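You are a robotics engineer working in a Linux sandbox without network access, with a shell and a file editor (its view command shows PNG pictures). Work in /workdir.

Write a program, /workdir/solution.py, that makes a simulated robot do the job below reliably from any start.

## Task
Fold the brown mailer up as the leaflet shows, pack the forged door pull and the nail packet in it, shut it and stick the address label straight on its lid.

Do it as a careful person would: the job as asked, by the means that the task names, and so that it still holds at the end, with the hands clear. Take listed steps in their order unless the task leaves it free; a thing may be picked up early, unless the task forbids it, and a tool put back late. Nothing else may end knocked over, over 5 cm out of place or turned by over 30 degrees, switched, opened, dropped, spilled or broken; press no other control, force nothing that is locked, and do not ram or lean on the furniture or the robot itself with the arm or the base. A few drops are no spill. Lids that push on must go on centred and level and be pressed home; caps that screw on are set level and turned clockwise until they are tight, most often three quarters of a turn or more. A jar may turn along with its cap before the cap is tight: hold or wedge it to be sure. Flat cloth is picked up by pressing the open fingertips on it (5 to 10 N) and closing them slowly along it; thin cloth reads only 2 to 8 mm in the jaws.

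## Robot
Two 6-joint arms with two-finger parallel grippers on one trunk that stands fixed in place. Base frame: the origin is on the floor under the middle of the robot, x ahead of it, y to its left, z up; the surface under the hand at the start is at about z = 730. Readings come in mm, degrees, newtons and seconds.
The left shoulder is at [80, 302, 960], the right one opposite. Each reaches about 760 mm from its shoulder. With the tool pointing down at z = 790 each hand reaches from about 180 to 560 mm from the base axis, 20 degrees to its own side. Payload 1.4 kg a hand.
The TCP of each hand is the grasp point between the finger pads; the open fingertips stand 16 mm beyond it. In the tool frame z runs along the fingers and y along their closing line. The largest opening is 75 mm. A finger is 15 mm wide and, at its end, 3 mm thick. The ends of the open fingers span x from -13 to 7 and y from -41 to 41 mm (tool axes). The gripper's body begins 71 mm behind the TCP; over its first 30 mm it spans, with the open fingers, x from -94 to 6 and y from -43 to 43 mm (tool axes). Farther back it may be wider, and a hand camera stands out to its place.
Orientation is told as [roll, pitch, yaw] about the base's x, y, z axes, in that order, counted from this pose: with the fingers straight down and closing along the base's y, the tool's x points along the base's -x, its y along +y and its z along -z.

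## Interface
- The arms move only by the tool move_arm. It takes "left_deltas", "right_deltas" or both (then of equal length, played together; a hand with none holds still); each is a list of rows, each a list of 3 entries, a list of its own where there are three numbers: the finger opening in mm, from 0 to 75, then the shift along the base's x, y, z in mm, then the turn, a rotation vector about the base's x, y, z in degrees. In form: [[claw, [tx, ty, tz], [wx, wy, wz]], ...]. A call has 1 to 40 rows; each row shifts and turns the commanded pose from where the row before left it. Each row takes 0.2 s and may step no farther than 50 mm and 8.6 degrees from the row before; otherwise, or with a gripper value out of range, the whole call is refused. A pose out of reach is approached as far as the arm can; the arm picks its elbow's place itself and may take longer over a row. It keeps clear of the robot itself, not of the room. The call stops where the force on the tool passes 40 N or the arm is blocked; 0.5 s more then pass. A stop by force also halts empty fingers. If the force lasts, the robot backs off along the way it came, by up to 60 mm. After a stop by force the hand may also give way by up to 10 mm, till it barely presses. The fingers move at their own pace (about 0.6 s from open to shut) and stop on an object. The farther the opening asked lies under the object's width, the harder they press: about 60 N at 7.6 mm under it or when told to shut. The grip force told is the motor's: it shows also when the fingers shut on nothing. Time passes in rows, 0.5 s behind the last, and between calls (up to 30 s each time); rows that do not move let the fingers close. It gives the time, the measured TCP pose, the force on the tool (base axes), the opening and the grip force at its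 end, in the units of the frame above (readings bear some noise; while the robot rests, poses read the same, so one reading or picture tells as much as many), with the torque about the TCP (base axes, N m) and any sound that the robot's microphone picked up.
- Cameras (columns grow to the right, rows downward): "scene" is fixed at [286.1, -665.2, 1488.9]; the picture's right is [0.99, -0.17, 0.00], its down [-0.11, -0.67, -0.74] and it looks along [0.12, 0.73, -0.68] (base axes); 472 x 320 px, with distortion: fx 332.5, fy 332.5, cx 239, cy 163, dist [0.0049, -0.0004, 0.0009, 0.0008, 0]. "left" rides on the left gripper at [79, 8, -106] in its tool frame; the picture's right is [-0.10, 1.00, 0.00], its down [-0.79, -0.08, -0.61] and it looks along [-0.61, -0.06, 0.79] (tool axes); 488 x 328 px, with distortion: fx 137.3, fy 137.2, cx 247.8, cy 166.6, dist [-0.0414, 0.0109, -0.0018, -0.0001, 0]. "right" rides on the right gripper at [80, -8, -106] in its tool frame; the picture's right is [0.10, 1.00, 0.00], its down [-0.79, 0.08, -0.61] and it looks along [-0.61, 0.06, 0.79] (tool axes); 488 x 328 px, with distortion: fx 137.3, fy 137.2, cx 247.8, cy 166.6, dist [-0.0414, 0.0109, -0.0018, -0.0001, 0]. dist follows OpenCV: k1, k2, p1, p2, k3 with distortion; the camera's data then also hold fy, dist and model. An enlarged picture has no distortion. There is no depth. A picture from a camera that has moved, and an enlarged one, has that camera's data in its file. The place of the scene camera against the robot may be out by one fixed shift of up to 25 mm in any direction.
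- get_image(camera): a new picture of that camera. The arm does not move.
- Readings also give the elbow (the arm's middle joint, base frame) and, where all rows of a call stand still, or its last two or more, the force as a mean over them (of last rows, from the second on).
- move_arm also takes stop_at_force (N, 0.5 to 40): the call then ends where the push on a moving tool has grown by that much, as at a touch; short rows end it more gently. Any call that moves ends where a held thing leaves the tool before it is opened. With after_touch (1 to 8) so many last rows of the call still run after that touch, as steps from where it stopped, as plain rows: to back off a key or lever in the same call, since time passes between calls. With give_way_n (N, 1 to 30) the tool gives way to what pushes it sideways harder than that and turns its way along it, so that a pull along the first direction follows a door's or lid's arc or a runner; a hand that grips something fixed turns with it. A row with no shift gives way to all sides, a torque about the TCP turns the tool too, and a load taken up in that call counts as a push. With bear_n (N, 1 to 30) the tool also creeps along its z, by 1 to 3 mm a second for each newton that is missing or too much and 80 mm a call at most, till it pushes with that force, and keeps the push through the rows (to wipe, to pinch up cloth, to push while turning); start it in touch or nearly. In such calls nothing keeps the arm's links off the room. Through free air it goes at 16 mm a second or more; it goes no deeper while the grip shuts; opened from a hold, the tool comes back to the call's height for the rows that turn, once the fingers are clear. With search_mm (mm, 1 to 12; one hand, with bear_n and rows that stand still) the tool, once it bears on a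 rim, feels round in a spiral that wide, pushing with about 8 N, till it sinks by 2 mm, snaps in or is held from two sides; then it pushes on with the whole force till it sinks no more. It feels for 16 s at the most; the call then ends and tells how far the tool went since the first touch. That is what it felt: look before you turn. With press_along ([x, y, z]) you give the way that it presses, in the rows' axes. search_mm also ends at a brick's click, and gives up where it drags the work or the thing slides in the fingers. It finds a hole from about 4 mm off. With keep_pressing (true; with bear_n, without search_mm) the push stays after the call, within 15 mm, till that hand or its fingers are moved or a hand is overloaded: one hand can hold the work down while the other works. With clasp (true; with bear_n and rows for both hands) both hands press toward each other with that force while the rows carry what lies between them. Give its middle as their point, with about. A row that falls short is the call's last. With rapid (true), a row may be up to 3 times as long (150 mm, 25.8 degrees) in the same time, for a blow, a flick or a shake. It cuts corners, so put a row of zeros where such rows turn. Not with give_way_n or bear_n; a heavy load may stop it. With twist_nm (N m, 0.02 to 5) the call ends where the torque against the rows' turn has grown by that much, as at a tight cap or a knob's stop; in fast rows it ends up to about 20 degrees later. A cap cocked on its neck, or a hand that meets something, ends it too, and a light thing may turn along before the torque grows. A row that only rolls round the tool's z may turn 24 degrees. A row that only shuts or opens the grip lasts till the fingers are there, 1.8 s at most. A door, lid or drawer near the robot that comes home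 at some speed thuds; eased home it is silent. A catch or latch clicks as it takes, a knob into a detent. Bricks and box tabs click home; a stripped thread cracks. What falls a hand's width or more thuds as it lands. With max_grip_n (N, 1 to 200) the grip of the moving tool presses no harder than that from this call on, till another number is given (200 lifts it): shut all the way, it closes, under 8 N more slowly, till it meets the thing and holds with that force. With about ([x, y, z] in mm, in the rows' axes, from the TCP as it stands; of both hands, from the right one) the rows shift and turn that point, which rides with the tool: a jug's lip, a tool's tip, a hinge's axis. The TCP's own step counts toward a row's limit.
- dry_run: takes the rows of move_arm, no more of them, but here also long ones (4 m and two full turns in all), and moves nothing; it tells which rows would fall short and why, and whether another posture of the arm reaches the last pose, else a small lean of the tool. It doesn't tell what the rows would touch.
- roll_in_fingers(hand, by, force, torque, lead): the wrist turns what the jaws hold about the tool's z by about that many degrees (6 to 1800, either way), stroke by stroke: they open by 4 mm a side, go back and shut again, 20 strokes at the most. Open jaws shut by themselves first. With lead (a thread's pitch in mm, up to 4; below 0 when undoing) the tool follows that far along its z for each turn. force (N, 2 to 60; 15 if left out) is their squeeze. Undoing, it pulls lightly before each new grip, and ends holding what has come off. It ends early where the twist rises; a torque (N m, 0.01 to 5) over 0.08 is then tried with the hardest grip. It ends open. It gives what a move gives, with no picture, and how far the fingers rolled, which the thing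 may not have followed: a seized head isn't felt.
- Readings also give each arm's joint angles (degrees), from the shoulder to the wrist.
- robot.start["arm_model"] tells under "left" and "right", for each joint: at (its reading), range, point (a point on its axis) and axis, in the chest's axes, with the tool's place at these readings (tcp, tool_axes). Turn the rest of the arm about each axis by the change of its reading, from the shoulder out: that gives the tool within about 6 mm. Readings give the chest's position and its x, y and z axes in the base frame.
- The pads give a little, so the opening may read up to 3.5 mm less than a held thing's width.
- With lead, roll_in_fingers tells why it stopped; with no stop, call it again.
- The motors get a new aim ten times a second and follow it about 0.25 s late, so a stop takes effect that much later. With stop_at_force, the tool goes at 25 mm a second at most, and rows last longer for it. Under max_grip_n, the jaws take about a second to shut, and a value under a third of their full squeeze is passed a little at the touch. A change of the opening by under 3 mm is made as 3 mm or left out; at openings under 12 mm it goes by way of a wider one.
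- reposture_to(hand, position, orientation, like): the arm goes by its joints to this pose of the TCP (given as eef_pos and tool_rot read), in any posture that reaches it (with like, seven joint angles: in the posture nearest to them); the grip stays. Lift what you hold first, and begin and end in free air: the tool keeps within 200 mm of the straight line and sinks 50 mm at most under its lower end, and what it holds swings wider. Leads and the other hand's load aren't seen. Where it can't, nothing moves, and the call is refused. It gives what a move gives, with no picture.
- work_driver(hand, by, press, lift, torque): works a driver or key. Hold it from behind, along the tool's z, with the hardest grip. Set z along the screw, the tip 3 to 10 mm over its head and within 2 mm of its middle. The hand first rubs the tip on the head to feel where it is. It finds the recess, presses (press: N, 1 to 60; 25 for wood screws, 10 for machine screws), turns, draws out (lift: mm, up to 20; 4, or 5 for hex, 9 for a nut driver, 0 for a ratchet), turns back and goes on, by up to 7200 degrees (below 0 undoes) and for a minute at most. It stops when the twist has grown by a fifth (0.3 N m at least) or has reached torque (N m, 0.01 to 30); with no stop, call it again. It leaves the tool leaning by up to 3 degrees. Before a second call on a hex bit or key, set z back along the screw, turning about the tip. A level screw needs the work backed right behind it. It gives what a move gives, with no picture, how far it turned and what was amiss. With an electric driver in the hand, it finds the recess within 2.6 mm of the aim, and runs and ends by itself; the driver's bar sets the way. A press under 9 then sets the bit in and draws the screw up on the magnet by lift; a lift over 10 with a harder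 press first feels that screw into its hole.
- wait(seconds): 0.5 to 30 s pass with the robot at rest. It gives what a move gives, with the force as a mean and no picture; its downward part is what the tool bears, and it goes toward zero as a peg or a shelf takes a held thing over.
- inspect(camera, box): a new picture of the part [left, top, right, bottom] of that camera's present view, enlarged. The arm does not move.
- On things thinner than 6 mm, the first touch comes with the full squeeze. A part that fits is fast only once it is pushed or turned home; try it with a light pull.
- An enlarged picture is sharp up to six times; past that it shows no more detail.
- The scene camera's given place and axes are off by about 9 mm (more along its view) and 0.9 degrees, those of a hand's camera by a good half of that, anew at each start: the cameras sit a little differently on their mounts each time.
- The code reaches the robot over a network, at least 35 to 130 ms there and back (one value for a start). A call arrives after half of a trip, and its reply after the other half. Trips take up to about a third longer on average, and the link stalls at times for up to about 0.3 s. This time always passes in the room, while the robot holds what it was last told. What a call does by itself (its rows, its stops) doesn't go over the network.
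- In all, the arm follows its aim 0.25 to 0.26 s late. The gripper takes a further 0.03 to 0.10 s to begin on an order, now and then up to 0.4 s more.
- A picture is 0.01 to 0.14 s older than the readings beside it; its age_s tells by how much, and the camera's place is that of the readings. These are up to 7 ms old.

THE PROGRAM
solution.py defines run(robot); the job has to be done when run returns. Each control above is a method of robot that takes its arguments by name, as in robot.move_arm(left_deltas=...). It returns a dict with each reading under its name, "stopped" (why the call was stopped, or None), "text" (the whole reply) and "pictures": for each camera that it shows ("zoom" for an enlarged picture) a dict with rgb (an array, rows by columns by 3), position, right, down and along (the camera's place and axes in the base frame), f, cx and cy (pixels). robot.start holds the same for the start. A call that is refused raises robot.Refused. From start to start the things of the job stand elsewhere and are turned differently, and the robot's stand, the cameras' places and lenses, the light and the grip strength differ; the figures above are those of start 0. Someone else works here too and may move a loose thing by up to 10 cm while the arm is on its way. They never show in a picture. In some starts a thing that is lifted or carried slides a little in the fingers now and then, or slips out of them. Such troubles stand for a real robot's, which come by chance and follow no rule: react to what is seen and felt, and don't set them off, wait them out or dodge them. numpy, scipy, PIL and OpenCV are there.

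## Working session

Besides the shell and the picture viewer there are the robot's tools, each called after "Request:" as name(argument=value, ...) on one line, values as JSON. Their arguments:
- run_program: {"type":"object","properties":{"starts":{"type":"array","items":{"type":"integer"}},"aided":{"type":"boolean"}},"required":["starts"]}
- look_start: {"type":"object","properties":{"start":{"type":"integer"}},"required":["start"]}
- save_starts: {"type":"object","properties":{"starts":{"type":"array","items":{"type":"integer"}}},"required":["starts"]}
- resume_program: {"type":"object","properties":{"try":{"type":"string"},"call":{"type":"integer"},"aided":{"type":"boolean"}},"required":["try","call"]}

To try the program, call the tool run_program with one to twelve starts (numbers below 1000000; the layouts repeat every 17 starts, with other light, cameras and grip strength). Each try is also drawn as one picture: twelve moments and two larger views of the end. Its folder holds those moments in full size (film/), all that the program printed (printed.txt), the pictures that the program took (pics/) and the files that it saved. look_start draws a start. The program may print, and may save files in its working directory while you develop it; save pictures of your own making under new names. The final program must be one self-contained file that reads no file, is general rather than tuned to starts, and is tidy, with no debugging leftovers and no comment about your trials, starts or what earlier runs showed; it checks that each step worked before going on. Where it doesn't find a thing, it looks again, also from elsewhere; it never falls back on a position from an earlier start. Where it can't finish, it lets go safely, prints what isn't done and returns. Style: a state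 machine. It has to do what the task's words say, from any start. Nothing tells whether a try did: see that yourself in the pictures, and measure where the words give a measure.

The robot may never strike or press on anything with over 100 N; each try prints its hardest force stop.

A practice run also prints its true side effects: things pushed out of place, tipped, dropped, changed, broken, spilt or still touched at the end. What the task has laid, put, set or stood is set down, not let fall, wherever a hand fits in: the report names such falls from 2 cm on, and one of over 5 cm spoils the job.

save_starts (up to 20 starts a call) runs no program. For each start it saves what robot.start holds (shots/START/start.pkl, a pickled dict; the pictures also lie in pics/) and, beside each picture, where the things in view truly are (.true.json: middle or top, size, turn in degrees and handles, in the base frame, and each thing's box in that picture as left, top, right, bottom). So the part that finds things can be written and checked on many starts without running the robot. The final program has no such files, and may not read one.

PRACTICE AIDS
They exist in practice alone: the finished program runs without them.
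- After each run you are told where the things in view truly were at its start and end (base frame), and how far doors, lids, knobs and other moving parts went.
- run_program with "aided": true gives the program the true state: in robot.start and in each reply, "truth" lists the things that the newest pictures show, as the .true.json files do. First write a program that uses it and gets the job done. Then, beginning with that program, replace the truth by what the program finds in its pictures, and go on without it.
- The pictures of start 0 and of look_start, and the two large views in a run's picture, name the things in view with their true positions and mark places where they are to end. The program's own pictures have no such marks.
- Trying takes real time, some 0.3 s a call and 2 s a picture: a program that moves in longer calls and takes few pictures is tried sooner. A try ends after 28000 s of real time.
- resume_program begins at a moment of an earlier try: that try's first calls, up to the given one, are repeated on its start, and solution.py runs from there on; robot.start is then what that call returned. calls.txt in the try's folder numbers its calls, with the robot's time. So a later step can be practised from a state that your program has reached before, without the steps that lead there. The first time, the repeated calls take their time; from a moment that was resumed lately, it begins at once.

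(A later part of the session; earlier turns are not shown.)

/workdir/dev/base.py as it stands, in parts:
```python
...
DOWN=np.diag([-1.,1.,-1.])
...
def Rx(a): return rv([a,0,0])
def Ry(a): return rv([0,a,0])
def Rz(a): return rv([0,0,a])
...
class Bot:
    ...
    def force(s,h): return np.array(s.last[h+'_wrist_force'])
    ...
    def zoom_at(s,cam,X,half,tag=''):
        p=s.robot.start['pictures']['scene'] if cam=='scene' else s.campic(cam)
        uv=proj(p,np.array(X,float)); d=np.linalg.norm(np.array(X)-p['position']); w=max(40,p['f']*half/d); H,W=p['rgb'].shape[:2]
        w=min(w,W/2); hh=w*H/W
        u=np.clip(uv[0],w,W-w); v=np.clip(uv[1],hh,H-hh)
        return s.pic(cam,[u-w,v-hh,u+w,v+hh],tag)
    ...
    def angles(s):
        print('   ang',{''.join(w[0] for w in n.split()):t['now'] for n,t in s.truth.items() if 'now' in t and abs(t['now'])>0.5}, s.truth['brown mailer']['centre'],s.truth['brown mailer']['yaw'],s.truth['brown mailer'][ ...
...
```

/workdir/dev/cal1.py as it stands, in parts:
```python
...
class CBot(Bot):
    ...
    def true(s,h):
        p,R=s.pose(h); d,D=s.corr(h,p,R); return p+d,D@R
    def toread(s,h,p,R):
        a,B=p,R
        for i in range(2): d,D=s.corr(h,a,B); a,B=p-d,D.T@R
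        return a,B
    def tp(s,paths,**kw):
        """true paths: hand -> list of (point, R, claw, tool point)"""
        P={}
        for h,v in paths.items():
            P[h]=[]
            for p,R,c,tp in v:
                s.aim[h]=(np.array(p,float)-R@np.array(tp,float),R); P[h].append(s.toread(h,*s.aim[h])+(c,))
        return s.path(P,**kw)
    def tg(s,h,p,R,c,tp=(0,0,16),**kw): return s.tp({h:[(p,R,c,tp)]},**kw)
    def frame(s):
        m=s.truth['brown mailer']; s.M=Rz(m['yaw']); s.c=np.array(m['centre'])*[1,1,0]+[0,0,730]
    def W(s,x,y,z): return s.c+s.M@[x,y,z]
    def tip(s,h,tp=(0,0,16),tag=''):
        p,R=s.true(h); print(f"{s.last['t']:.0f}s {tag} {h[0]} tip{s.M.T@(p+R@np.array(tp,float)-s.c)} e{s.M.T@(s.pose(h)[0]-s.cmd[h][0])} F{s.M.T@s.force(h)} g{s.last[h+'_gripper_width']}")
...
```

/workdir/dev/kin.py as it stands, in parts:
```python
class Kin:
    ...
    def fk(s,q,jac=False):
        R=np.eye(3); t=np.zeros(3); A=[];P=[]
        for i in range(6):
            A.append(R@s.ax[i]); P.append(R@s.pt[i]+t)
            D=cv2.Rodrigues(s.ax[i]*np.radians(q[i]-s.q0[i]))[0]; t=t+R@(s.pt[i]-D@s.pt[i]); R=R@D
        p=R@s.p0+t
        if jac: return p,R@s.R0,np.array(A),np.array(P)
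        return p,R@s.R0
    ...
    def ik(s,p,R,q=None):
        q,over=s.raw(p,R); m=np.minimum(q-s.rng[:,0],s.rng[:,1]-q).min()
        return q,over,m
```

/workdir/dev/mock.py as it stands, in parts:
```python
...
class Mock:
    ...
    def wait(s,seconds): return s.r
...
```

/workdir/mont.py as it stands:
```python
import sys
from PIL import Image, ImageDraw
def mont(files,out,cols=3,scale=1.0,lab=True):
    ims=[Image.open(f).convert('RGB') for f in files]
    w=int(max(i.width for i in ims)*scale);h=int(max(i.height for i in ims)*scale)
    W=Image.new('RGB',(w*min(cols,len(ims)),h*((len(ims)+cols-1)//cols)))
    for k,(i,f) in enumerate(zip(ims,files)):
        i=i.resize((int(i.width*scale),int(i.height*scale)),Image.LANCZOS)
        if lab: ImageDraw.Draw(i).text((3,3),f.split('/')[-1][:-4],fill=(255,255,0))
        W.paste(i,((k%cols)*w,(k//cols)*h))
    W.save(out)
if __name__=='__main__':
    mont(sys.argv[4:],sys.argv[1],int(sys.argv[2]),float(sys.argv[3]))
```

```bash
cd /workdir; cat > /tmp/t.py <<'E'
import pickle,numpy as np,glob
G={}
for f in('base','kin'): exec(open(f'/workdir/dev/{f}.py').read(),G)
np.set_printoptions(precision=2)
st=pickle.load(open(f'/workdir/shots/9/start.pkl','rb'))
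L=[e for e in pickle.load(open(f'/workdir/runs/015_start9/log.pkl','rb')) if e[0]=='move']
for h in('left','right'):
  K=G['Kin'](st,h)
  for LL in(L[2:42],L[45:85]):
    D=[];T=[];FF=[];DX=[]
    for e in LL:
        p,R=np.array(e[2][h+'_eef_pos']),G['rpy'](e[2][h+'_tool_rot']); q=K.ik(p,R)[0]; qc=K.ik(*e[1][h])[0]
        a,B,A,P=K.fk(q,True); F=np.array(e[2][h+'_wrist_force']); M=np.array(e[2][h+'_moment'])
        D.append(q-qc); T.append(np.cross(A,(a-P)/1000)@F+A@M); FF.append(np.r_[F,M]); DX.append(np.r_[p-e[1][h][0],G['tov'](R@e[1][h][1].T)])
    D,T,FF,DX=map(np.array,(D,T,FF,DX))
    print(h,q,'corr',np.array([np.corrcoef(D[:,j],T[:,j])[0,1] for j in range(6)]),'k',np.array([np.std(T[:,j])/np.std(np.radians(D[:,j])) for j in range(6)]))
    c=np.linalg.lstsq(np.c_[D,np.ones(len(D))],T,rcond=None)[0]; print(c.T,'res',np.std(T-np.c_[D,np.ones(len(D))]@c,0))
E
python3 /tmp/t.py
```

```text
left [ 19.63  23.5  135.42  19.57  90.56 -40.1 ] corr [0.64 0.83 0.82 0.6  0.6  0.84] k [188.21 320.73 368.87  31.71  32.78   8.54]
[[ 1.34  0.11 -0.65  0.2  -0.39 -0.12 -0.04]
 [-0.2   4.11  5.49  0.31 -0.07  0.45  0.11]
 [-0.55  2.25  5.38  0.76  0.13  0.38  0.1 ]
 [-0.34 -0.34  1.27  0.42  0.1   0.08  0.01]
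 [-0.74 -0.5  -0.23 -0.15  0.26 -0.03 -0.04]
 [-0.01  0.02  0.15  0.05 -0.03  0.12  0.02]] res [0.34 0.69 0.65 0.26 0.17 0.05]
left [ 18.72  36.92 115.47   6.16  97.28 -72.41] corr [0.84 0.79 0.62 0.55 0.29 0.43] k [309.45 292.51 263.67  37.96  28.78   8.75]
[[ 4.12  0.01 -0.53 -0.03  0.01  0.19  0.03]
 [-1.83  3.96  3.08 -0.16 -0.29 -0.13  0.33]
 [-4.13 -0.54  2.19  0.44  0.11 -0.28 -0.05]
 [-2.24 -1.1   0.74  0.33  0.11 -0.12 -0.09]
 [-1.38 -0.74 -0.04  0.08  0.11 -0.09 -0.06]
 [-0.34 -0.17  0.08  0.03  0.01  0.05 -0.04]] res [0.38 0.55 0.66 0.35 0.16 0.06]
right [ 32.61  35.13 114.97  30.19  89.58 -23.37] corr [0.8  0.55 0.76 0.38 0.54 0.44] k [160.2  317.22 222.44  57.28  25.56   9.32]
[[ 2.38 -0.23 -0.1   0.01 -0.28 -0.19  0.2 ]
 [-1.09  3.48  3.96  0.3  -0.02 -0.09 -1.14]
 [-0.93  1.29  4.35  1.1   0.06 -0.2  -1.49]
 [-0.07 -0.73  1.52  0.71  0.06 -0.15 -0.62]
 [-0.99 -0.05 -0.17 -0.02  0.17  0.06 -0.04]
 [ 0.14 -0.05  0.14  0.05 -0.01  0.05 -0.02]] res [0.17 0.54 0.84 0.46 0.09 0.05]
right [13.1  53.14 85.16 35.79 64.55 18.56] corr [ 0.79  0.56  0.79  0.31 -0.12  0.49] k [336.27 278.41 341.22  81.11  28.84   9.55]
[[ 3.76  0.43  1.88  0.27  0.04  0.23 -0.01]
 [ 0.89  3.9   3.93  0.14  0.62  0.09  0.01]
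 [-0.11  1.91  5.53  0.92  0.4   0.12  0.1 ]
 [-0.36 -0.16  2.92  0.71  0.08  0.07  0.09]
 [-0.99  0.57 -0.14 -0.11  0.11 -0.08 -0.  ]
 [ 0.36 -0.17 -0.2  -0.02 -0.01  0.09 -0.01]] res [0.43 0.48 0.77 0.47 0.13 0.03]
```

```bash
cd /workdir; python3 - <<'E'
s=open('dev/cal1.py').read()
s=s.replace('''            for p,R,c,tp in v:
                s.aim[h]=(np.array(p,float)-R@np.array(tp,float),R); P[h].append(s.toread(h,*s.aim[h])+(c,))
''','''            for p,R,c,tp,*F in v:
                s.aim[h]=(np.array(p,float)-R@np.array(tp,float),R); a,B=s.toread(h,*s.aim[h])
                if F:
                    q=s.K[h].ik(a,B)[0]; t,R_,A,PP=s.K[h].fk(q,True); J=np.cross(A,(t+R_@np.array(tp,float)-PP)/1000)
                    dq=J@F[0]/np.array([250,300,300,30,25,9]); a,B=s.K[h].fk(q+np.degrees(dq))
                P[h].append((a,B,c))
''')
s=s.replace('''def tg(s,h,p,R,c,tp=(0,0,16),**kw): return s.tp({h:[(p,R,c,tp)]},**kw)''','''def tg(s,h,p,R,c,tp=(0,0,16),F=(0,0,0),**kw): return s.tp({h:[(p,R,c,tp,s.M@F)]},**kw)''')
open('dev/cal1.py','w').write(s)
E
cat > dev/e4.py <<'E'
def exp(b):
    b.frame(); W=b.W; X=-50; b.dz['left']=1; b.lenient=1
    Rl=lambda a:b.M@Rx(-a)@DOWN      # a>0: top leans to +y
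    Rh=b.M@Ry(20)@Rz(90)@DOWN
    A=lambda w:(0,-w/2,16)
    def st(tag='',w=None):
        w=b.last['left_gripper_width']; b.tip('left',A(w),tag); b.zoom_at('left',W(X,-80,20),110); b.angles()
    b.tp({'left':[(W(X,-112,60),Rl(-9),40,A(40))],'right':[(W(70,25,80),Rh,0,(0,0,16))]})
    b.tp({'left':[(W(X,-112,8),Rl(-9),40,A(40))],'right':[(W(70,25,10),Rh,0,(0,0,16))]})
    b.tp({'left':[(W(X,-112,-3),Rl(-9),40,A(40))],'right':[(W(70,25,-9),Rh,0,(0,0,16))]},speed=5)
    b.tip('right'); st()
    b.tg('left',W(X,-105,-2),Rl(-9),40,A(40),(0,12,0),speed=6); st('push')
    def arc(a): return W(X,-54-51*np.cos(np.radians(a)),51*np.sin(np.radians(a))+1)
    for a in(8,20,32,45):
        b.tg('left',arc(a),Rl(-9),40,A(40),(0,12*np.cos(np.radians(a)),0),speed=4); st(a)
    b.tg('left',W(X,-125,40),Rl(-9),40,A(40)); st('rel')
    b.robot.wait(seconds=5); st('wait')
    # under
    b.tg('left',W(X,-125,10),Rl(-35),50,A(50))
    b.tg('left',W(X,-125,1),Rl(-35),50,A(50),speed=5)
    b.tg('left',W(X,-80,3),Rl(-35),50,A(50),speed=8); st('under')
    b.tg('left',W(X,-58,28),Rl(-10),50,A(50),speed=8); st('90')
    b.tg('left',W(X,-110,28),Rl(-10),50,A(50),speed=15); st('rel')
    b.tg('left',W(X,-30,28),Rl(10),70,A(70),speed=10); st('over')
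    b.tg('left',W(X,-100,28),Rl(10),70,A(70),speed=15); st('rel')
    b.robot.wait(seconds=20); st('wait')
E
./mk e4 9
```

```text
mock ok 16 moves 26 s
```

Request:
run_program(starts=[9], aided=true)

```text
start 9: the program ran to its end; ended at 54 s after 32 calls; force stops 3, the hardest at 58 N; side effects: pc box is still touched; picture: runs/016_start9/film.png
truly, at the start (base frame, mm): brown mailer middle [415.0, 78.0, 731.0], turned -111.0 degrees; forged door pull middle [519.0, 365.0, 744.0], turned 118.0 degrees; brown mailer inside top [419.0, 77.0, 733.0], turned -111.0 degrees; nail packet middle [407.0, 354.0, 739.0], turned 157.0 degrees; address label middle [586.0, -218.0, 805.0], turned -87.0 degrees; brown mailer left front ear middle [381.0, 207.0, 731.0], turned to -0.0 degrees (shut 90.0, open 0.0); brown mailer right front ear middle [303.0, 5.0, 731.0], turned to -0.0 degrees (shut 90.0, open 0.0); brown mailer left inner wall middle [477.0, 238.0, 731.0], turned to 0.0 degrees (shut 90.0, open 0.0); brown mailer right inner wall middle [353.0, -82.0, 731.0], turned to 0.0 degrees (shut 90.0, open 0.0); brown mailer left wall top middle [466.0, 211.0, 731.0], turned to 0.0 degrees (shut 90.0, open 0.0); brown mailer right wall top middle [363.0, -55.0, 731.0], turned to 0.0 degrees (shut 90.0, open 0.0); brown mailer left outer wall middle [456.0, 184.0, 731.0], turned to -0.0 degrees (shut 90.0, open 0.0); brown mailer right outer wall middle [374.0, -28.0, 731.0], turned to -0.0 degrees (shut 90.0, open 0.0); brown mailer front wall middle [341.0, 107.0, 731.0], turned to 0.0 degrees (shut 90.0, open 0.0); brown mailer right back ear middle [449.0, -51.0, 731.0], turned to 0.0 degrees (shut 90.0, open 0.0); brown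 mailer left back ear middle [527.0, 151.0, 731.0], turned to 0.0 degrees (shut 90.0, open 0.0)
truly, at the end (base frame, mm): brown mailer middle [431.0, 82.0, 731.0], turned -120.0 degrees; forged door pull middle [519.0, 365.0, 744.0], turned 118.0 degrees; brown mailer inside top [434.0, 80.0, 733.0], turned -120.0 degrees; nail packet middle [407.0, 354.0, 739.0], turned 157.0 degrees; address label middle [586.0, -218.0, 805.0], turned -87.0 degrees; brown mailer front wall middle [362.0, 122.0, 731.0], turned to -0.0 degrees (shut 90.0, open 0.0); brown mailer right outer wall middle [374.0, -17.0, 732.0], turned to 0.1 degrees (shut 90.0, open 0.0); brown mailer right back ear middle [444.0, -51.0, 732.0], turned to 0.1 degrees (shut 90.0, open 0.0); brown mailer right wall top middle [359.0, -42.0, 732.0], turned to -0.0 degrees (shut 90.0, open 0.0); brown mailer left front ear middle [417.0, 215.0, 732.0], turned to 0.0 degrees (shut 90.0, open 0.0); brown mailer back wall middle [500.0, 42.0, 732.0], turned to 0.0 degrees (shut 90.0, open 0.0); brown mailer right inner wall middle [345.0, -66.0, 732.0], turned to -0.0 degrees (shut 90.0, open 0.0); brown mailer right front ear middle [309.0, 27.0, 732.0], turned to 0.1 degrees (shut 90.0, open 0.0); brown mailer left outer wall middle [488.0, 181.0, 732.0], turned to 0.0 degrees (shut 90.0, open 0.0); brown mailer right lid wing middle [520.0, -80.0, 732.0], turned to 0.0 degrees (shut 90.0, open 0.0); brown mailer left wall top middle [502.0, 206.0, 732.0], turned to 0.0 degrees (shut 90.0, open 0.0)
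truly, parts that move: brown mailer left front ear turns from 90 (shut) to 0 (open) degrees: -0 at the start, -0 to -0 on the way, 0 at the end; brown mailer right front ear turns from 90 (shut) to 0 (open) degrees: -0 at the start, -0 to 0.1 on the way, 0.1 at the end; brown mailer left inner wall turns from 90 (shut) to 0 (open) degrees: 0 at the start, 0 to 0 on the way, 0 at the end; brown mailer right inner wall turns from 90 (shut) to 0 (open) degrees: 0 at the start, 0 to 0 on the way, -0 at the end; brown mailer left wall top turns from 90 (shut) to 0 (open) degrees: 0 at the start, 0 to 0 on the way, 0 at the end; brown mailer right wall top turns from 90 (shut) to 0 (open) degrees: 0 at the start, 0 to 0 on the way, -0 at the end; brown mailer left outer wall turns from 90 (shut) to 0 (open) degrees: -0 at the start, -0 to 0.1 on the way, 0 at the end; brown mailer right outer wall turns from 90 (shut) to 0 (open) degrees: -0 at the start, -0 to 0.1 on the way, 0.1 at the end
6s  r tip[71.8 22.9 -0.4] e[ 1.7 -1.8  8.8] F[ 8.2 -1.7 17.2] g0.0
6s  l tip[ -50.5 -113.5    0.6] e[-0.4 -1.2  3.6] F[ 1.  -4.6 17.1] g40.0
   ang {} [415.0, 78.0, 731.0] -111.0 0
9s push l tip[-48.7 -84.9   4.1] e[ -2.8 -15.1  -4.4] F[-1.4 -6.6  2.9] g40.3
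   ang {} [430.0, 81.0, 732.0] -120.0 0
10s 8 l tip[-45.5 -69.2  14.9] e[ 0.5 -0.3 -2.2] F[ 1.3 -0.3 -3.8] g40.0
   ang {} [431.0, 81.0, 731.0] -120.0 0
11s 20 l tip[-45.1 -68.6  25.6] e[ 1.4 -0.1 -1.2] F[ 0.1  0.4 -4.3] g40.0
   ang {} [431.0, 81.0, 731.0] -120.0 0
12s 32 l tip[-45.7 -67.1  34. ] e[ 1.3  0.2 -1.4] F[ 1.3 -0.4 -3.8] g40.0
   ang {} [431.0, 81.0, 731.0] -120.0 0
13s 45 l tip[-46.8 -63.9  43.5] e[1.  1.3 0.7] F[ 0.7  0.3 -2. ] g40.0
   ang {} [431.0, 81.0, 731.0] -120.0 0
14s rel l tip[ -52.4 -121.4   40.9] e[-1.9  3.6  1.2] F[ 0.8  2.7 -2.9] g40.0
   ang {} [431.0, 81.0, 731.0] -120.0 0
14s wait l tip[ -52.4 -121.4   40.9] e[-1.9  3.6  1.2] F[ 0.8  2.7 -2.9] g40.0
   ang {} [431.0, 82.0, 731.0] -120.0 0
  stopped stopped in row 4 (left hand): the force on the tool passed its limit at 58 N (the readings are from after the stop); the commanded pose is now the measured one
  stopped stopped in row 4 (left hand): the force on the tool passed its limit at 49 N (the readings are from after the stop); the commanded pose is now the measured one
  stopped stopped in row 3 (left hand): the force on the tool passed its limit at 51 N (the readings are from after the stop); the commanded pose is now the measured one
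24s under l tip[ -55.9 -150.5    4.3] e[0. 0. 0.] F[ 4.2 -5.4 16.1] g49.9
   ang {} [431.0, 82.0, 731.0] -120.0 0
27s 90 l tip[-51.  -54.   27.9] e[-1.   3.7  0.5] F[-1.7 -4.3  1.6] g49.9
   ang {} [431.0, 82.0, 731.0] -120.0 0
29s rel l tip[ -53.9 -111.5   26. ] e[-3.6 -1.3 -2.5] F[ 0.9  4.3 -1.9] g49.9
   ang {} [431.0, 82.0, 731.0] -120.0 0
  ! left hand out of reach, approached as far as the arm can row 10 (row 10: the arm would meet the other arm; short by 9.0 mm and 2.0 degrees)
  stopped None
31s over l tip[-51.3 -37.5  28.7] e[0. 0. 0.] F[-1.6 -7.7  1.4] g69.9
   ang {} [431.0, 82.0, 731.0] -120.0 0
33s rel l tip[ -52.1 -104.3   26.2] e[-1.8 -4.3 -2.8] F[ 1.8  5.4 -2.1] g69.9
   ang {} [431.0, 82.0, 731.0] -120.0 0
33s wait l tip[ -52.1 -104.3   26.2] e[-1.8 -4.3 -2.8] F[ 1.8  5.4 -2.1] g69.9
   ang {} [431.0, 82.0, 731.0] -120.0 0
```

```bash
cd /workdir; python3 - <<'E'
s=open('dev/e4.py').read()
s=s.replace('X=-50','X=-30').replace('Rh=b.M@Ry(20)@Rz(90)@DOWN','Rh=b.M@Ry(28)@Rz(180)@DOWN').replace('W(70,25,','W(-25,45,').replace('W(-25,45,-9)','W(-25,45,-10)')
s=s.replace('W(X,-125,1)','W(X,-125,6)').replace('W(X,-80,3)','W(X,-80,7)').replace('W(X,-125,10)','W(X,-125,16)').replace('(0,12,0)','(0,10,0)').replace('12*np','10*np').replace('W(X,-112,-3)','W(X,-110,-1.5)').replace('W(X,-105,-2)','W(X,-105,-1.5)')
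open('dev/e4.py','w').write(s)
E
./mk e4 9
```

```text
mock ok 16 moves 26 s
```

Request:
run_program(starts=[9], aided=true)

```text
start 9: the program ran to its end; ended at 48 s after 32 calls; force stops 0; side effects: pc box is still touched; picture: runs/017_start9/film.png
truly, at the start (base frame, mm): brown mailer middle [415.0, 78.0, 731.0], turned -111.0 degrees; forged door pull middle [519.0, 365.0, 744.0], turned 118.0 degrees; brown mailer inside top [419.0, 77.0, 733.0], turned -111.0 degrees; nail packet middle [407.0, 354.0, 739.0], turned 157.0 degrees; address label middle [586.0, -218.0, 805.0], turned -87.0 degrees; brown mailer left front ear middle [381.0, 207.0, 731.0], turned to -0.0 degrees (shut 90.0, open 0.0); brown mailer right front ear middle [303.0, 5.0, 731.0], turned to -0.0 degrees (shut 90.0, open 0.0); brown mailer left inner wall middle [477.0, 238.0, 731.0], turned to 0.0 degrees (shut 90.0, open 0.0); brown mailer right inner wall middle [353.0, -82.0, 731.0], turned to 0.0 degrees (shut 90.0, open 0.0); brown mailer left wall top middle [466.0, 211.0, 731.0], turned to 0.0 degrees (shut 90.0, open 0.0); brown mailer right wall top middle [363.0, -55.0, 731.0], turned to 0.0 degrees (shut 90.0, open 0.0); brown mailer left outer wall middle [456.0, 184.0, 731.0], turned to -0.0 degrees (shut 90.0, open 0.0); brown mailer right outer wall middle [374.0, -28.0, 731.0], turned to -0.0 degrees (shut 90.0, open 0.0); brown mailer front wall middle [341.0, 107.0, 731.0], turned to 0.0 degrees (shut 90.0, open 0.0); brown mailer right back ear middle [449.0, -51.0, 731.0], turned to 0.0 degrees (shut 90.0, open 0.0); brown mailer left back ear middle [527.0, 151.0, 731.0], turned to 0.0 degrees (shut 90.0, open 0.0)
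truly, at the end (base frame, mm): brown mailer middle [420.0, 81.0, 731.0], turned -111.0 degrees; forged door pull middle [519.0, 365.0, 744.0], turned 118.0 degrees; brown mailer inside top [424.0, 79.0, 733.0], turned -111.0 degrees; nail packet middle [407.0, 354.0, 739.0], turned 157.0 degrees; address label middle [586.0, -218.0, 805.0], turned -87.0 degrees; brown mailer back wall middle [495.0, 53.0, 732.0], turned to 0.3 degrees (shut 90.0, open 0.0); brown mailer front wall middle [346.0, 109.0, 732.0], turned to 0.8 degrees (shut 90.0, open 0.0); brown mailer left front ear middle [386.0, 210.0, 732.0], turned to -0.0 degrees (shut 90.0, open 0.0); brown mailer left back ear middle [532.0, 154.0, 732.0], turned to 0.0 degrees (shut 90.0, open 0.0); brown mailer left outer wall middle [461.0, 187.0, 732.0], turned to 0.2 degrees (shut 90.0, open 0.0); brown mailer lid middle [567.0, 25.0, 732.0], turned to -0.0 degrees (shut 90.0, open 0.0); brown mailer right back ear middle [455.0, -48.0, 732.0], turned to 0.0 degrees (shut 90.0, open 0.0); brown mailer left wall top middle [471.0, 214.0, 732.0], turned to -0.0 degrees (shut 90.0, open 0.0); brown mailer right outer wall middle [380.0, -26.0, 732.0], turned to 0.0 degrees (shut 90.0, open 0.0); brown mailer left lid wing middle [603.0, 113.0, 732.0], turned to 0.0 degrees (shut 90.0, open 0.0); brown mailer right front ear middle [309.0, 8.0, 732.0], turned to -0.0 degrees (shut 90.0, open 0.0)
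truly, parts that move: brown mailer left front ear turns from 90 (shut) to 0 (open) degrees: -0 at the start, -0 to -0 on the way, -0 at the end; brown mailer right front ear turns from 90 (shut) to 0 (open) degrees: -0 at the start, -0 to -0 on the way, -0 at the end; brown mailer left inner wall turns from 90 (shut) to 0 (open) degrees: 0 at the start, 0 to 0 on the way, 0 at the end; brown mailer right inner wall turns from 90 (shut) to 0 (open) degrees: 0 at the start, 0 to 0 on the way, 0 at the end; brown mailer left wall top turns from 90 (shut) to 0 (open) degrees: 0 at the start, 0 to 0 on the way, -0 at the end; brown mailer right wall top turns from 90 (shut) to 0 (open) degrees: 0 at the start, 0 to 0 on the way, 0 at the end; brown mailer left outer wall turns from 90 (shut) to 0 (open) degrees: -0 at the start, -0 to 0.2 on the way, 0.2 at the end; brown mailer right outer wall turns from 90 (shut) to 0 (open) degrees: -0 at the start, -0 to -0 on the way, 0 at the end
-3.2 -21.5  -4.3] F[-2.8 -9.1  2. ] g40.3
   ang {'fw': 0.6} [418.0, 79.0, 732.0] -111.0 0
10s 8 l tip[-28.3 -92.4  10.3] e[ -2.2 -16.   -6.6] F[ 0.8 -0.3 -4. ] g40.0
   ang {'fw': 0.9} [419.0, 79.0, 731.0] -111.0 0
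  ! left hand out of reach, approached as far as the arm can row 1 (row 1: the arm would meet the other arm; short by 3.0 mm and 0.0 degrees)
  stopped None
10s 20 l tip[-24.6 -80.2  12.7] e[0. 0. 0.] F[ 0.4 -0.  -2.9] g40.0
   ang {'fw': 0.9} [419.0, 79.0, 731.0] -111.0 0
  ! left hand out of reach, approached as far as the arm can row 1 (row 1: the arm would meet the other arm; short by 4.0 mm and 0.0 degrees)
  stopped None
11s 32 l tip[-24.5 -80.1  12.7] e[0. 0. 0.] F[ 1.2  0.3 -3. ] g40.0
   ang {'fw': 0.9} [419.0, 79.0, 731.0] -111.0 0
  ! left hand out of reach, approached as far as the arm can row 1 (row 1: the arm would meet the other arm; short by 4.0 mm and 0.0 degrees)
  stopped None
12s 45 l tip[-24.5 -80.   12.8] e[0. 0. 0.] F[ 0.2  1.8 -3.8] g40.0
   ang {'fw': 0.9} [419.0, 80.0, 731.0] -111.0 0
13s rel l tip[ -30.7 -114.3   42.4] e[-0.3 10.3  3.5] F[-0.6  4.4 -1.5] g40.0
   ang {'fw': 0.9} [419.0, 80.0, 731.0] -111.0 0
13s wait l tip[ -30.7 -114.3   42.4] e[-0.3 10.3  3.5] F[-0.6  4.4 -1.5] g40.0
   ang {'fw': 0.9} [419.0, 80.0, 731.0] -111.0 0
23s under l tip[-31.5 -72.9  11.4] e[-1.4  6.2  5. ] F[-0.3 -4.   2.9] g49.9
   ang {'fw': 0.9} [420.0, 80.0, 731.0] -111.0 0
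  ! left hand out of reach, approached as far as the arm can row 4 (row 4: the arm would meet the other arm; short by 8.0 mm and 5.0 degrees)
  stopped None
25s 90 l tip[-31.5 -60.9  21.1] e[0. 0. 0.] F[-0.4 -3.9  2.2] g49.9
   ang {'fw': 0.9} [420.0, 80.0, 731.0] -111.0 0
26s rel l tip[ -31.9 -107.9   26.1] e[-1.4  2.  -2. ] F[ 0.3  0.2 -3.9] g49.9
   ang {'fw': 0.9} [420.0, 80.0, 731.0] -111.0 0
  ! left hand out of reach, approached as far as the arm can row 2 (row 2: the arm would meet the other arm; short by 10.0 mm and 2.0 degrees)
  stopped None
27s over l tip[ -31.3 -113.    25.6] e[0. 0. 0.] F[-0.4 -4.2  1.5] g69.9
   ang {'fw': 0.9} [420.0, 80.0, 731.0] -111.0 0
  ! left hand out of reach, approached as far as the arm can row 1 (row 1: the arm would meet the other arm; short by 6.0 mm and 6.0 degrees)
  stopped None
28s rel l tip[ -31.6 -113.7   25.9] e[0. 0. 0.] F[-0.9 -3.1  1.8] g69.9
   ang {'fw': 0.9} [420.0, 80.0, 731.0] -111.0 0
28s wait l tip[ -31.6 -113.7   25.9] e[0. 0. 0.] F[-0.9 -3.1  1.8] g69.9
   ang {'fw': 0.8} [420.0, 81.0, 731.0] -111.0 0
```

```bash
cd /workdir; head -6 runs/017_start9/printed.txt; python3 mont.py v/a.png 3 1 $(ls runs/017_start9/pics/*zoom*.png | head -3) runs/017_start9/film/0[345]*
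```

```text
6s  r tip[-21.8  42.2   1.3] e[ 3.1 -2.7 11.5] F[10.5 -5.8 19.4] g0.0
6s  l tip[ -29.6 -113.5    1.1] e[ 0.4 -3.4  2.5] F[-0.  -4.6 12.4] g40.0
   ang {} [415.0, 78.0, 731.0] -111.0 0
8s push l tip[-29.1 -98.3   3.4] e[ -3.2 -21.5  -4.3] F[-2.8 -9.1  2. ] g40.3
   ang {'fw': 0.6} [418.0, 79.0, 732.0] -111.0 0
10s 8 l tip[-28.3 -92.4  10.3] e[ -2.2 -16.   -6.6] F[ 0.8 -0.3 -4. ] g40.0
```

View /workdir/v/a.png

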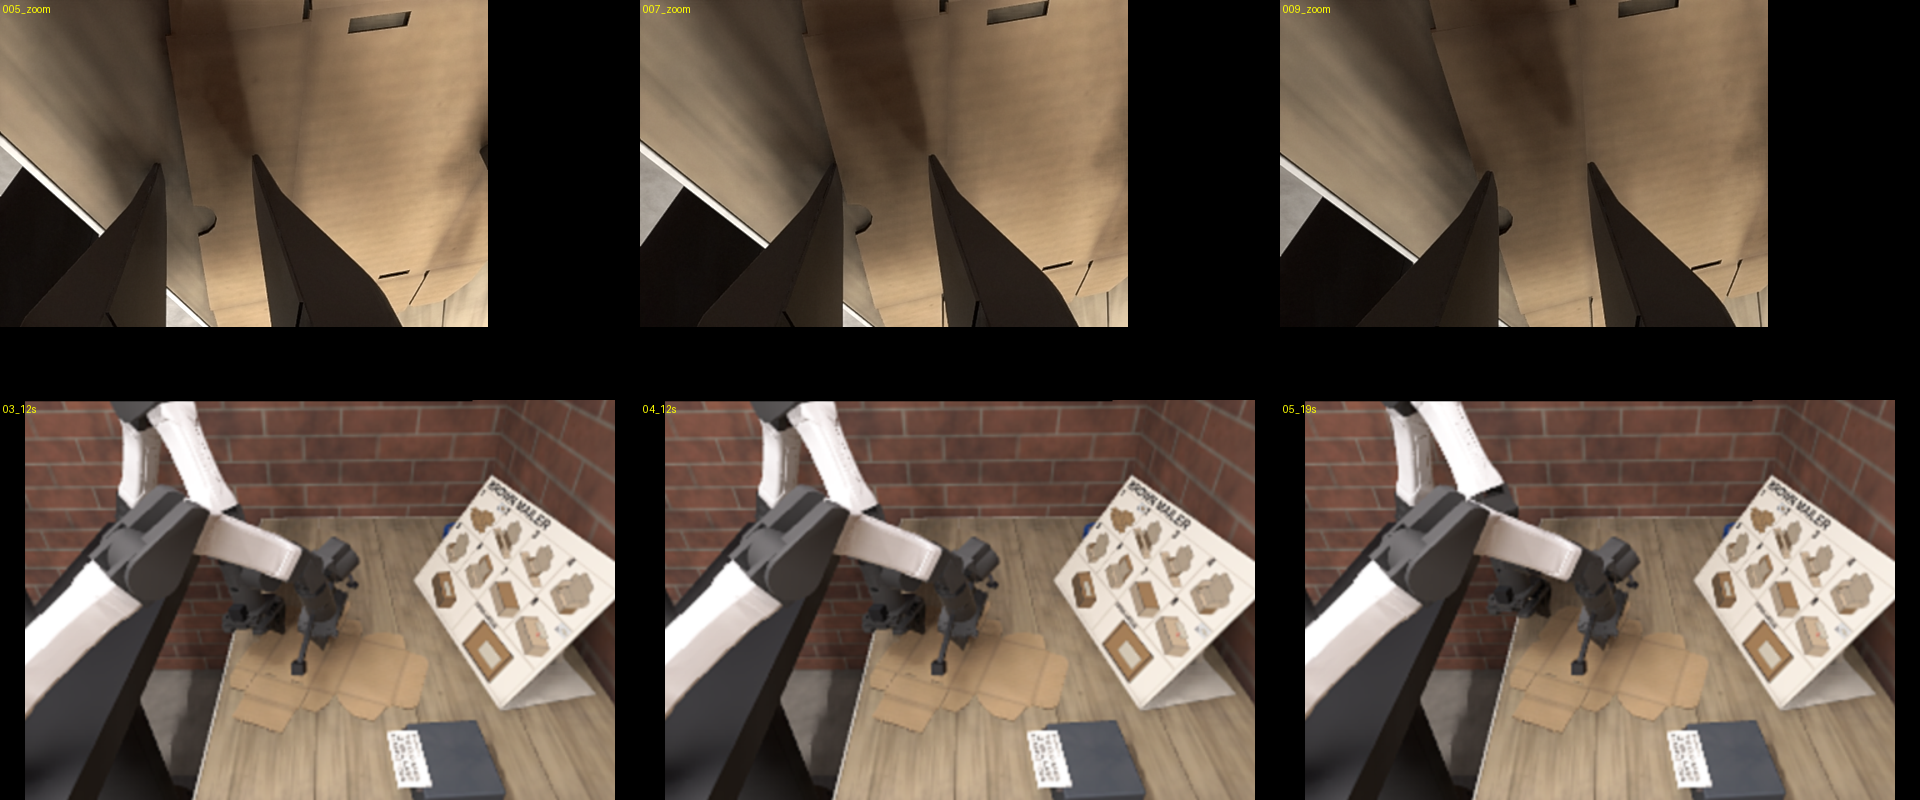

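```bash
cd /workdir; cat > dev/e6.py <<'E'
def exp(b):
    b.frame(); W=b.W; b.lenient=1; b.dz['left']=1
    Rl=lambda a:b.M@Ry(a)@Rz(90)@DOWN      # tool y = -x mailer
    Rh=b.M@Ry(15)@Rz(90)@DOWN
    A=lambda w:(0,w/2,16)
    def ang():
        b.zoom_at('left',W(-140,0,10),130); T=b.truth; a=[T['left '+k]['now'] for k in('outer wall','wall top','inner wall')]; c=np.radians(np.cumsum(a))
        return np.array(a),np.sin(c)@[51.2,6.6,49]
    def tip(w=40):
        p,R=b.true('left'); return b.M.T@(p+R@np.array(A(w),float)-b.c)
    b.tp({'left':[(W(-200,0,60),Rl(-9),40,A(40))],'right':[(W(20,0,80),Rh,0,(0,0,16))]})
    b.tg('right',W(20,0,10),Rh,0); b.tg('right',W(20,0,-10),Rh,0,speed=5)
    for lean,push in((6,6),(6,10),(15,6),(15,10),(25,6),(25,10),(6,15)):
        a,hh=ang(); b.frame()
        if hh>0.8:
            b.tg('left',W(-185,0,hh+25),Rl(-6),0); b.tg('left',W(-185,0,8),Rl(-6),0); b.tg('left',W(-185,0,-2),Rl(-6),0,speed=4); b.tg('left',W(-185,0,20),Rl(-6),40); a,hh=ang()
        R=Rl(-lean)
        b.tg('left',W(-201,0,25),R,40,A(40)); b.tg('left',W(-201,0,7),R,40,A(40)); z=1.
        while True:
            b.tg('left',W(-201,0,z),R,40,A(40),speed=3); z-=1.5
            if b.force('left')[2]>12 or z<-9: break
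        t0=tip(); z0=t0[2]; z+=1.5
        b.tg('left',W(-195,0,z),R,40,A(40),(push,0,0),speed=5); t1=tip(); F=b.M.T@b.force('left')
        out=f'lean{lean} push{push} h0 {hh:.1f} t0{t0[[0,2]]} z{z} t1{t1[[0,2]]} F{F[[0,2]]} |'
        for H in(6,14,26,40,55):
            b.tg('left',W(-88-np.sqrt(107**2-H*H),0,z0+H),R,40,A(40),(push,0,0),speed=2 if H==6 else 5); a,hh=ang(); t=tip()
            out+=f' {t[2]-z0:.0f}>{hh:.1f}'
            if hh<t[2]-z0-6: break
            al=a
        b.tg('left',W(-215,0,z0+H+5),R,40,A(40)); a,hh=ang(); print(out,'held',al,'rest',a,round(hh,1))
E
./mk e6 9
```

```text
mock ok 89 moves 90 s
```

```bash
cd /workdir; sed -i 's/        R=Rl(-lean)/        R=Rl(-lean); al=0/' dev/e6.py; ./mk e6 9
```

```text
mock ok 89 moves 90 s
```

Request:
run_program(starts=[9], aided=true)

```text
start 9: the program ran to its end; ended at 146 s after 189 calls; force stops 0; side effects: pc box is still touched; picture: runs/018_start9/film.png
truly, at the start (base frame, mm): brown mailer middle [415.0, 78.0, 731.0], turned -111.0 degrees; forged door pull middle [519.0, 365.0, 744.0], turned 118.0 degrees; brown mailer inside top [419.0, 77.0, 733.0], turned -111.0 degrees; nail packet middle [407.0, 354.0, 739.0], turned 157.0 degrees; address label middle [586.0, -218.0, 805.0], turned -87.0 degrees; brown mailer left front ear middle [381.0, 207.0, 731.0], turned to -0.0 degrees (shut 90.0, open 0.0); brown mailer right front ear middle [303.0, 5.0, 731.0], turned to -0.0 degrees (shut 90.0, open 0.0); brown mailer left inner wall middle [477.0, 238.0, 731.0], turned to 0.0 degrees (shut 90.0, open 0.0); brown mailer right inner wall middle [353.0, -82.0, 731.0], turned to 0.0 degrees (shut 90.0, open 0.0); brown mailer left wall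 top middle [466.0, 211.0, 731.0], turned to 0.0 degrees (shut 90.0, open 0.0); brown mailer right wall top middle [363.0, -55.0, 731.0], turned to 0.0 degrees (shut 90.0, open 0.0); brown mailer left outer wall middle [456.0, 184.0, 731.0], turned to -0.0 degrees (shut 90.0, open 0.0); brown mailer right outer wall middle [374.0, -28.0, 731.0], turned to -0.0 degrees (shut 90.0, open 0.0); brown mailer front wall middle [341.0, 107.0, 731.0], turned to 0.0 degrees (shut 90.0, open 0.0); brown mailer right back ear middle [449.0, -51.0, 731.0], turned to 0.0 degrees (shut 90.0, open 0.0); brown mailer left back ear middle [527.0, 151.0, 731.0], turned to 0.0 degrees (shut 90.0, open 0.0)
truly, at the end (base frame, mm): brown mailer middle [417.0, 84.0, 731.0], turned -111.0 degrees; forged door pull middle [519.0, 365.0, 744.0], turned 118.0 degrees; brown mailer inside top [421.0, 83.0, 733.0], turned -111.0 degrees; nail packet middle [407.0, 354.0, 739.0], turned 157.0 degrees; address label middle [586.0, -218.0, 805.0], turned -87.0 degrees; brown mailer left inner wall middle [477.0, 242.0, 745.0], turned to 0.3 degrees (shut 90.0, open 0.0); brown mailer back wall middle [491.0, 56.0, 731.0], turned to 0.0 degrees (shut 90.0, open 0.0); brown mailer front wall middle [343.0, 113.0, 732.0], turned to 0.1 degrees (shut 90.0, open 0.0); brown mailer right outer wall middle [376.0, -22.0, 732.0], turned to 0.0 degrees (shut 90.0, open 0.0); brown mailer left wall top middle [468.0, 218.0, 735.0], turned to 17.2 degrees (shut 90.0, open 0.0); brown mailer left outer wall middle [458.0, 191.0, 733.0], turned to 2.9 degrees (shut 90.0, open 0.0); brown mailer right back ear middle [451.0, -45.0, 732.0], turned to 0.0 degrees (shut 90.0, open 0.0); brown mailer right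 front ear middle [305.0, 11.0, 732.0], turned to 0.0 degrees (shut 90.0, open 0.0); brown mailer right wall top middle [366.0, -49.0, 732.0], turned to -0.0 degrees (shut 90.0, open 0.0); brown mailer left back ear middle [529.0, 158.0, 732.0], turned to 0.0 degrees (shut 90.0, open 0.0); brown mailer left front ear middle [383.0, 214.0, 732.0], turned to 0.0 degrees (shut 90.0, open 0.0)
truly, parts that move: brown mailer left front ear turns from 90 (shut) to 0 (open) degrees: -0 at the start, -0 to -0 on the way, 0 at the end; brown mailer right front ear turns from 90 (shut) to 0 (open) degrees: -0 at the start, -0 to -0 on the way, 0 at the end; brown mailer left inner wall turns from 90 (shut) to 0 (open) degrees: 0 at the start, -3 to 14.1 on the way, 0.3 at the end; brown mailer right inner wall turns from 90 (shut) to 0 (open) degrees: 0 at the start, 0 to 0 on the way, -0 at the end; brown mailer left wall top turns from 90 (shut) to 0 (open) degrees: 0 at the start, -1.1 to 43 on the way, 17.2 at the end; brown mailer right wall top turns from 90 (shut) to 0 (open) degrees: 0 at the start, 0 to 0 on the way, -0 at the end; brown mailer left outer wall turns from 90 (shut) to 0 (open) degrees: -0 at the start, -0 to 15.8 on the way, 2.9 at the end; brown mailer right outer wall turns from 90 (shut) to 0 (open) degrees: -0 at the start, -0 to -0 on the way, 0 at the end
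lean6 push6 h0 0.0 t0[-200.8   -3.2] z-8.0 t1[-197.2   -3.4] F[-6.3  8.4] | 3>0.4 9>7.2 22>20.4 37>34.4 51>0.0 held [10.2  9.4  8.5] rest [ 1.  -1.1 -0.9] 0.0
lean6 push10 h0 0.0 t0[-200.4   -3.3] z-8.0 t1[-195.5   -3.3] F[-8.2  9.5] | 3>0.9 10>8.2 21>19.6 37>34.7 51>49.4 held [12.7 18.3 14.1] rest [ 0.   2.3 -1.6] 0.9
lean15 push6 h0 0.9 t0[-202.1   -3.2] z-8.0 t1[-197.1   -3.1] F[-7.   9.3] | 2>0.6 11>8.9 21>19.3 36>33.9 51>48.6 held [14.  16.7 11.4] rest [ 0.8  2.5 -1.1] 3.0
lean15 push10 h0 1.1 t0[-202.7   -3.3] z-8.0 t1[-197.    -3.5] F[-10.9  12. ] | 2>1.1 9>7.3 22>20.7 36>34.2 52>51.2 held [10.5 26.2 14.1] rest [ 0.3  7.1 -0.6] 6.9
lean25 push6 h0 4.3 t0[-203.    -2.8] z-8.0 t1[-199.6   -2.9] F[-10.8  11.3] | 3>4.0 10>10.6 21>21.8 36>36.7 52>52.2 held [15.4 20.9  8.8] rest [ 0.   7.1 -0.4] 6.5
lean25 push10 h0 4.6 t0[-203.6   -3. ] z-8.0 t1[-198.9   -2.8] F[-13.2  11.4] | 2>4.6 10>12.0 22>23.5 36>37.6 53>56.7 held [15.8 24.5 11.4] rest [ 2.3  7.6 -0.2] 11.4
lean6 push15 h0 10.3 t0[-202.3   -3.3] z-8.0 t1[-194.6   -3.5] F[-11.6   9.8] | 2>2.7 10>10.3 22>23.1 37>38.2 52>60.0 held [11.1 43.  12.1] rest [ 2.9 17.2  0.3] 21.9
```

```bash
cd /workdir
cat > dev/e7.py <<'E'
def exp(b):
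    b.frame(); W=b.W; b.lenient=1; b.dz['left']=3
    Rl=lambda a:b.M@Ry(a)@Rz(90)@DOWN      # tool y = -x mailer
    Rh=b.M@Ry(30)@Rz(90)@DOWN
    A=lambda w:(0,w/2,16)
    def ang(tag=''):
        b.zoom_at('scene',W(-100,0,40),170); T=b.truth; a=[T['left '+k]['now'] for k in('outer wall','wall top','inner wall')]
        p,R=b.true('left'); print(tag,a,'tip',b.M.T@(p+R@[0,0,16]-b.c),'F',b.M.T@b.force('left'))
    b.tp({'left':[(W(-200,0,60),Rl(-9),40,A(40))],'right':[(W(75,0,80),Rh,0,(0,0,16))]})
    b.tg('right',W(75,0,10),Rh,0); b.tg('right',W(75,0,-10),Rh,0,speed=5)
    R=Rl(-15); b.tg('left',W(-201,0,7),R,40,A(40)); z=1.
    while True:
        b.tg('left',W(-201,0,z),R,40,A(40),speed=3)
        if b.force('left')[2]>12 or z<-9: break
        z-=1.5
    b.tg('left',W(-195,0,z),R,40,A(40),(12,0,0),speed=5)
    b.tg('left',W(-195,0,6),R,40,A(40),(12,0,0),speed=2)
    b.tp({'left':[(W(-88-np.sqrt(107**2-H*H),0,H),R,40,A(40),b.M@[12,0,0]) for H in(20,35,50,62)]},speed=5); ang('lift')
    b.tg('left',W(-215,0,68),R,40,A(40)); ang('rel')
    b.tp({'left':[(W(-215,0,30),Rl(-35),0,(0,0,16)),(W(-210,0,7),Rl(-35),0,(0,0,16))]})
    b.tg('left',W(-175,0,7),Rl(-35),0,speed=8); ang('under')
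    b.tg('left',W(-130,0,15),Rl(-35),0,speed=8); ang('under')
    def to(a,r=36): b.tg('left',W(-88-r*np.cos(np.radians(a)),0,r*np.sin(np.radians(a))+2),Rl(-15),0,speed=8)
    def rel(): b.tg('left',W(-150,0,25),Rl(-30),0,speed=15); ang('  rel')
    to(60);ang(60);rel();to(60);to(90);ang(90);rel();to(60);to(90);b.robot.wait(seconds=15);ang('90 held');rel()
    to(60);to(90);to(120);ang(120);rel();to(60);to(90);to(120);to(150);ang(150)
    b.tg('left',W(-100,0,50),Rl(-20),0,speed=15);rel();to(60);to(90);to(120);to(150);to(170);ang(170)
    b.tg('left',W(-100,0,50),Rl(-20),0,speed=15);rel(); b.robot.wait(seconds=25); ang('wait')
E
./mk e7 9
```

```text
mock ok 44 moves 63 sMOCK reach 17 left (np.float64(2.5841536317748535), array([ -6.4,  78.4,  32.4,  85.4,  60.1, -31.8]))
```

Request:
run_program(starts=[9], aided=true)

```text
start 9: the program ran to its end; ended at 103 s after 62 calls; force stops 0; side effects: pc box is still touched; picture: runs/019_start9/film.png
truly, at the start (base frame, mm): brown mailer middle [415.0, 78.0, 731.0], turned -111.0 degrees; forged door pull middle [519.0, 365.0, 744.0], turned 118.0 degrees; brown mailer inside top [419.0, 77.0, 733.0], turned -111.0 degrees; nail packet middle [407.0, 354.0, 739.0], turned 157.0 degrees; address label middle [586.0, -218.0, 805.0], turned -87.0 degrees; brown mailer left front ear middle [381.0, 207.0, 731.0], turned to -0.0 degrees (shut 90.0, open 0.0); brown mailer right front ear middle [303.0, 5.0, 731.0], turned to -0.0 degrees (shut 90.0, open 0.0); brown mailer left inner wall middle [477.0, 238.0, 731.0], turned to 0.0 degrees (shut 90.0, open 0.0); brown mailer right inner wall middle [353.0, -82.0, 731.0], turned to 0.0 degrees (shut 90.0, open 0.0); brown mailer left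 wall top middle [466.0, 211.0, 731.0], turned to 0.0 degrees (shut 90.0, open 0.0); brown mailer right wall top middle [363.0, -55.0, 731.0], turned to 0.0 degrees (shut 90.0, open 0.0); brown mailer left outer wall middle [456.0, 184.0, 731.0], turned to -0.0 degrees (shut 90.0, open 0.0); brown mailer right outer wall middle [374.0, -28.0, 731.0], turned to -0.0 degrees (shut 90.0, open 0.0); brown mailer front wall middle [341.0, 107.0, 731.0], turned to 0.0 degrees (shut 90.0, open 0.0); brown mailer right back ear middle [449.0, -51.0, 731.0], turned to 0.0 degrees (shut 90.0, open 0.0); brown mailer left back ear middle [527.0, 151.0, 731.0], turned to 0.0 degrees (shut 90.0, open 0.0)
truly, at the end (base frame, mm): brown mailer middle [418.0, 90.0, 731.0], turned -111.0 degrees; forged door pull middle [519.0, 365.0, 744.0], turned 118.0 degrees; brown mailer inside top [422.0, 89.0, 733.0], turned -111.0 degrees; nail packet middle [407.0, 354.0, 739.0], turned 157.0 degrees; address label middle [586.0, -218.0, 805.0], turned -87.0 degrees; brown mailer right outer wall middle [377.0, -16.0, 732.0], turned to 0.0 degrees (shut 90.0, open 0.0); brown mailer left wall top middle [469.0, 224.0, 732.0], turned to -0.1 degrees (shut 90.0, open 0.0); brown mailer left inner wall middle [479.0, 250.0, 732.0], turned to 0.0 degrees (shut 90.0, open 0.0); brown mailer left outer wall middle [458.0, 197.0, 732.0], turned to 0.0 degrees (shut 90.0, open 0.0); brown mailer right wall top middle [367.0, -43.0, 732.0], turned to -0.0 degrees (shut 90.0, open 0.0); brown mailer right back ear middle [452.0, -39.0, 732.0], turned to 0.0 degrees (shut 90.0, open 0.0); brown mailer right front ear middle [306.0, 17.0, 732.0], turned to 0.0 degrees (shut 90.0, open 0.0); brown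 mailer right inner wall middle [357.0, -70.0, 732.0], turned to -0.0 degrees (shut 90.0, open 0.0); brown mailer left back ear middle [529.0, 164.0, 732.0], turned to 0.0 degrees (shut 90.0, open 0.0); brown mailer left front ear middle [383.0, 219.0, 732.0], turned to -0.0 degrees (shut 90.0, open 0.0); brown mailer back wall middle [492.0, 62.0, 731.0], turned to 0.0 degrees (shut 90.0, open 0.0)
truly, parts that move: brown mailer left front ear turns from 90 (shut) to 0 (open) degrees: -0 at the start, -0 to -0 on the way, -0 at the end; brown mailer right front ear turns from 90 (shut) to 0 (open) degrees: -0 at the start, -0 to -0 on the way, 0 at the end; brown mailer left inner wall turns from 90 (shut) to 0 (open) degrees: 0 at the start, 0 to 0 on the way, 0 at the end; brown mailer right inner wall turns from 90 (shut) to 0 (open) degrees: 0 at the start, 0 to 0 on the way, -0 at the end; brown mailer left wall top turns from 90 (shut) to 0 (open) degrees: 0 at the start, -0.1 to 0 on the way, -0.1 at the end; brown mailer right wall top turns from 90 (shut) to 0 (open) degrees: 0 at the start, 0 to 0 on the way, -0 at the end; brown mailer left outer wall turns from 90 (shut) to 0 (open) degrees: -0 at the start, -0 to -0 on the way, 0 at the end; brown mailer right outer wall turns from 90 (shut) to 0 (open) degrees: -0 at the start, -0 to -0 on the way, 0 at the end
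lift [0.0, -0.1, 0.0] tip [-132.    -1.1   67.7] F [-1.1  3.7 -2.5]
rel [0.0, -0.1, 0.0] tip [-194.2    3.6   73.8] F [ 3.8 -7.6 -0.1]
  IK! left [495.3 287.3 773.1] [ -6.7  87.8  13.8  96.5  59.5 -32.7] 1.246418609730199
  IK! left [493.5 282.6 750.1] [ -6.3  85.7  23.3  88.8  59.3 -32.2] 0
under [0.0, -0.1, 0.0] tip [-176.2   -3.2    3.9] F [-4.5  8.9 -3.8]
under [0.0, -0.1, 0.0] tip [-132.4   -3.    12.6] F [-3.5  8.2 -3.5]
60 [0.0, -0.1, 0.0] tip [-103.7   -1.5   32.1] F [ 0.5 -0.  -2.4]
  rel [0.0, -0.1, 0.0] tip [-155.2    3.    24.9] F [ 3.3 -8.1  1.4]
90 [0.0, -0.1, 0.0] tip [-88.8  -1.1  36.7] F [-2.5  8.1 -2.6]
  rel [0.0, -0.1, 0.0] tip [-156.     4.8   22.1] F [ 2.8 -6.3  1.8]
90 held [0.0, -0.1, 0.0] tip [-88.4  -1.1  36.4] F [-1.3  9.  -2.1]
  rel [0.0, -0.1, 0.0] tip [-154.4    3.3   24.3] F [ 4.3 -8.6  2.2]
120 [0.0, -0.1, 0.0] tip [-69.7  -1.5  31.4] F [-1.4  2.7 -2.4]
  rel [0.0, -0.1, 0.0] tip [-153.6    3.3   23.8] F [ 2.8 -8.   2.1]
150 [0.0, -0.1, 0.0] tip [-57.4  -0.6  21.7] F [-0.1 -0.8  3. ]
  rel [0.0, -0.1, 0.0] tip [-153.4    2.1   23.2] F [ 3.3 -8.1  2.3]
170 [0.0, -0.1, 0.0] tip [-52.7  -0.7   9.7] F [-0.1  0.2  2.9]
  rel [0.0, -0.1, 0.0] tip [-153.1    1.2   23.3] F [ 4.3 -7.5  2.2]
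wait [0.0, -0.1, 0.0] tip [-153.1    1.2   23.3] F [ 4.3 -7.5  2.2]
```

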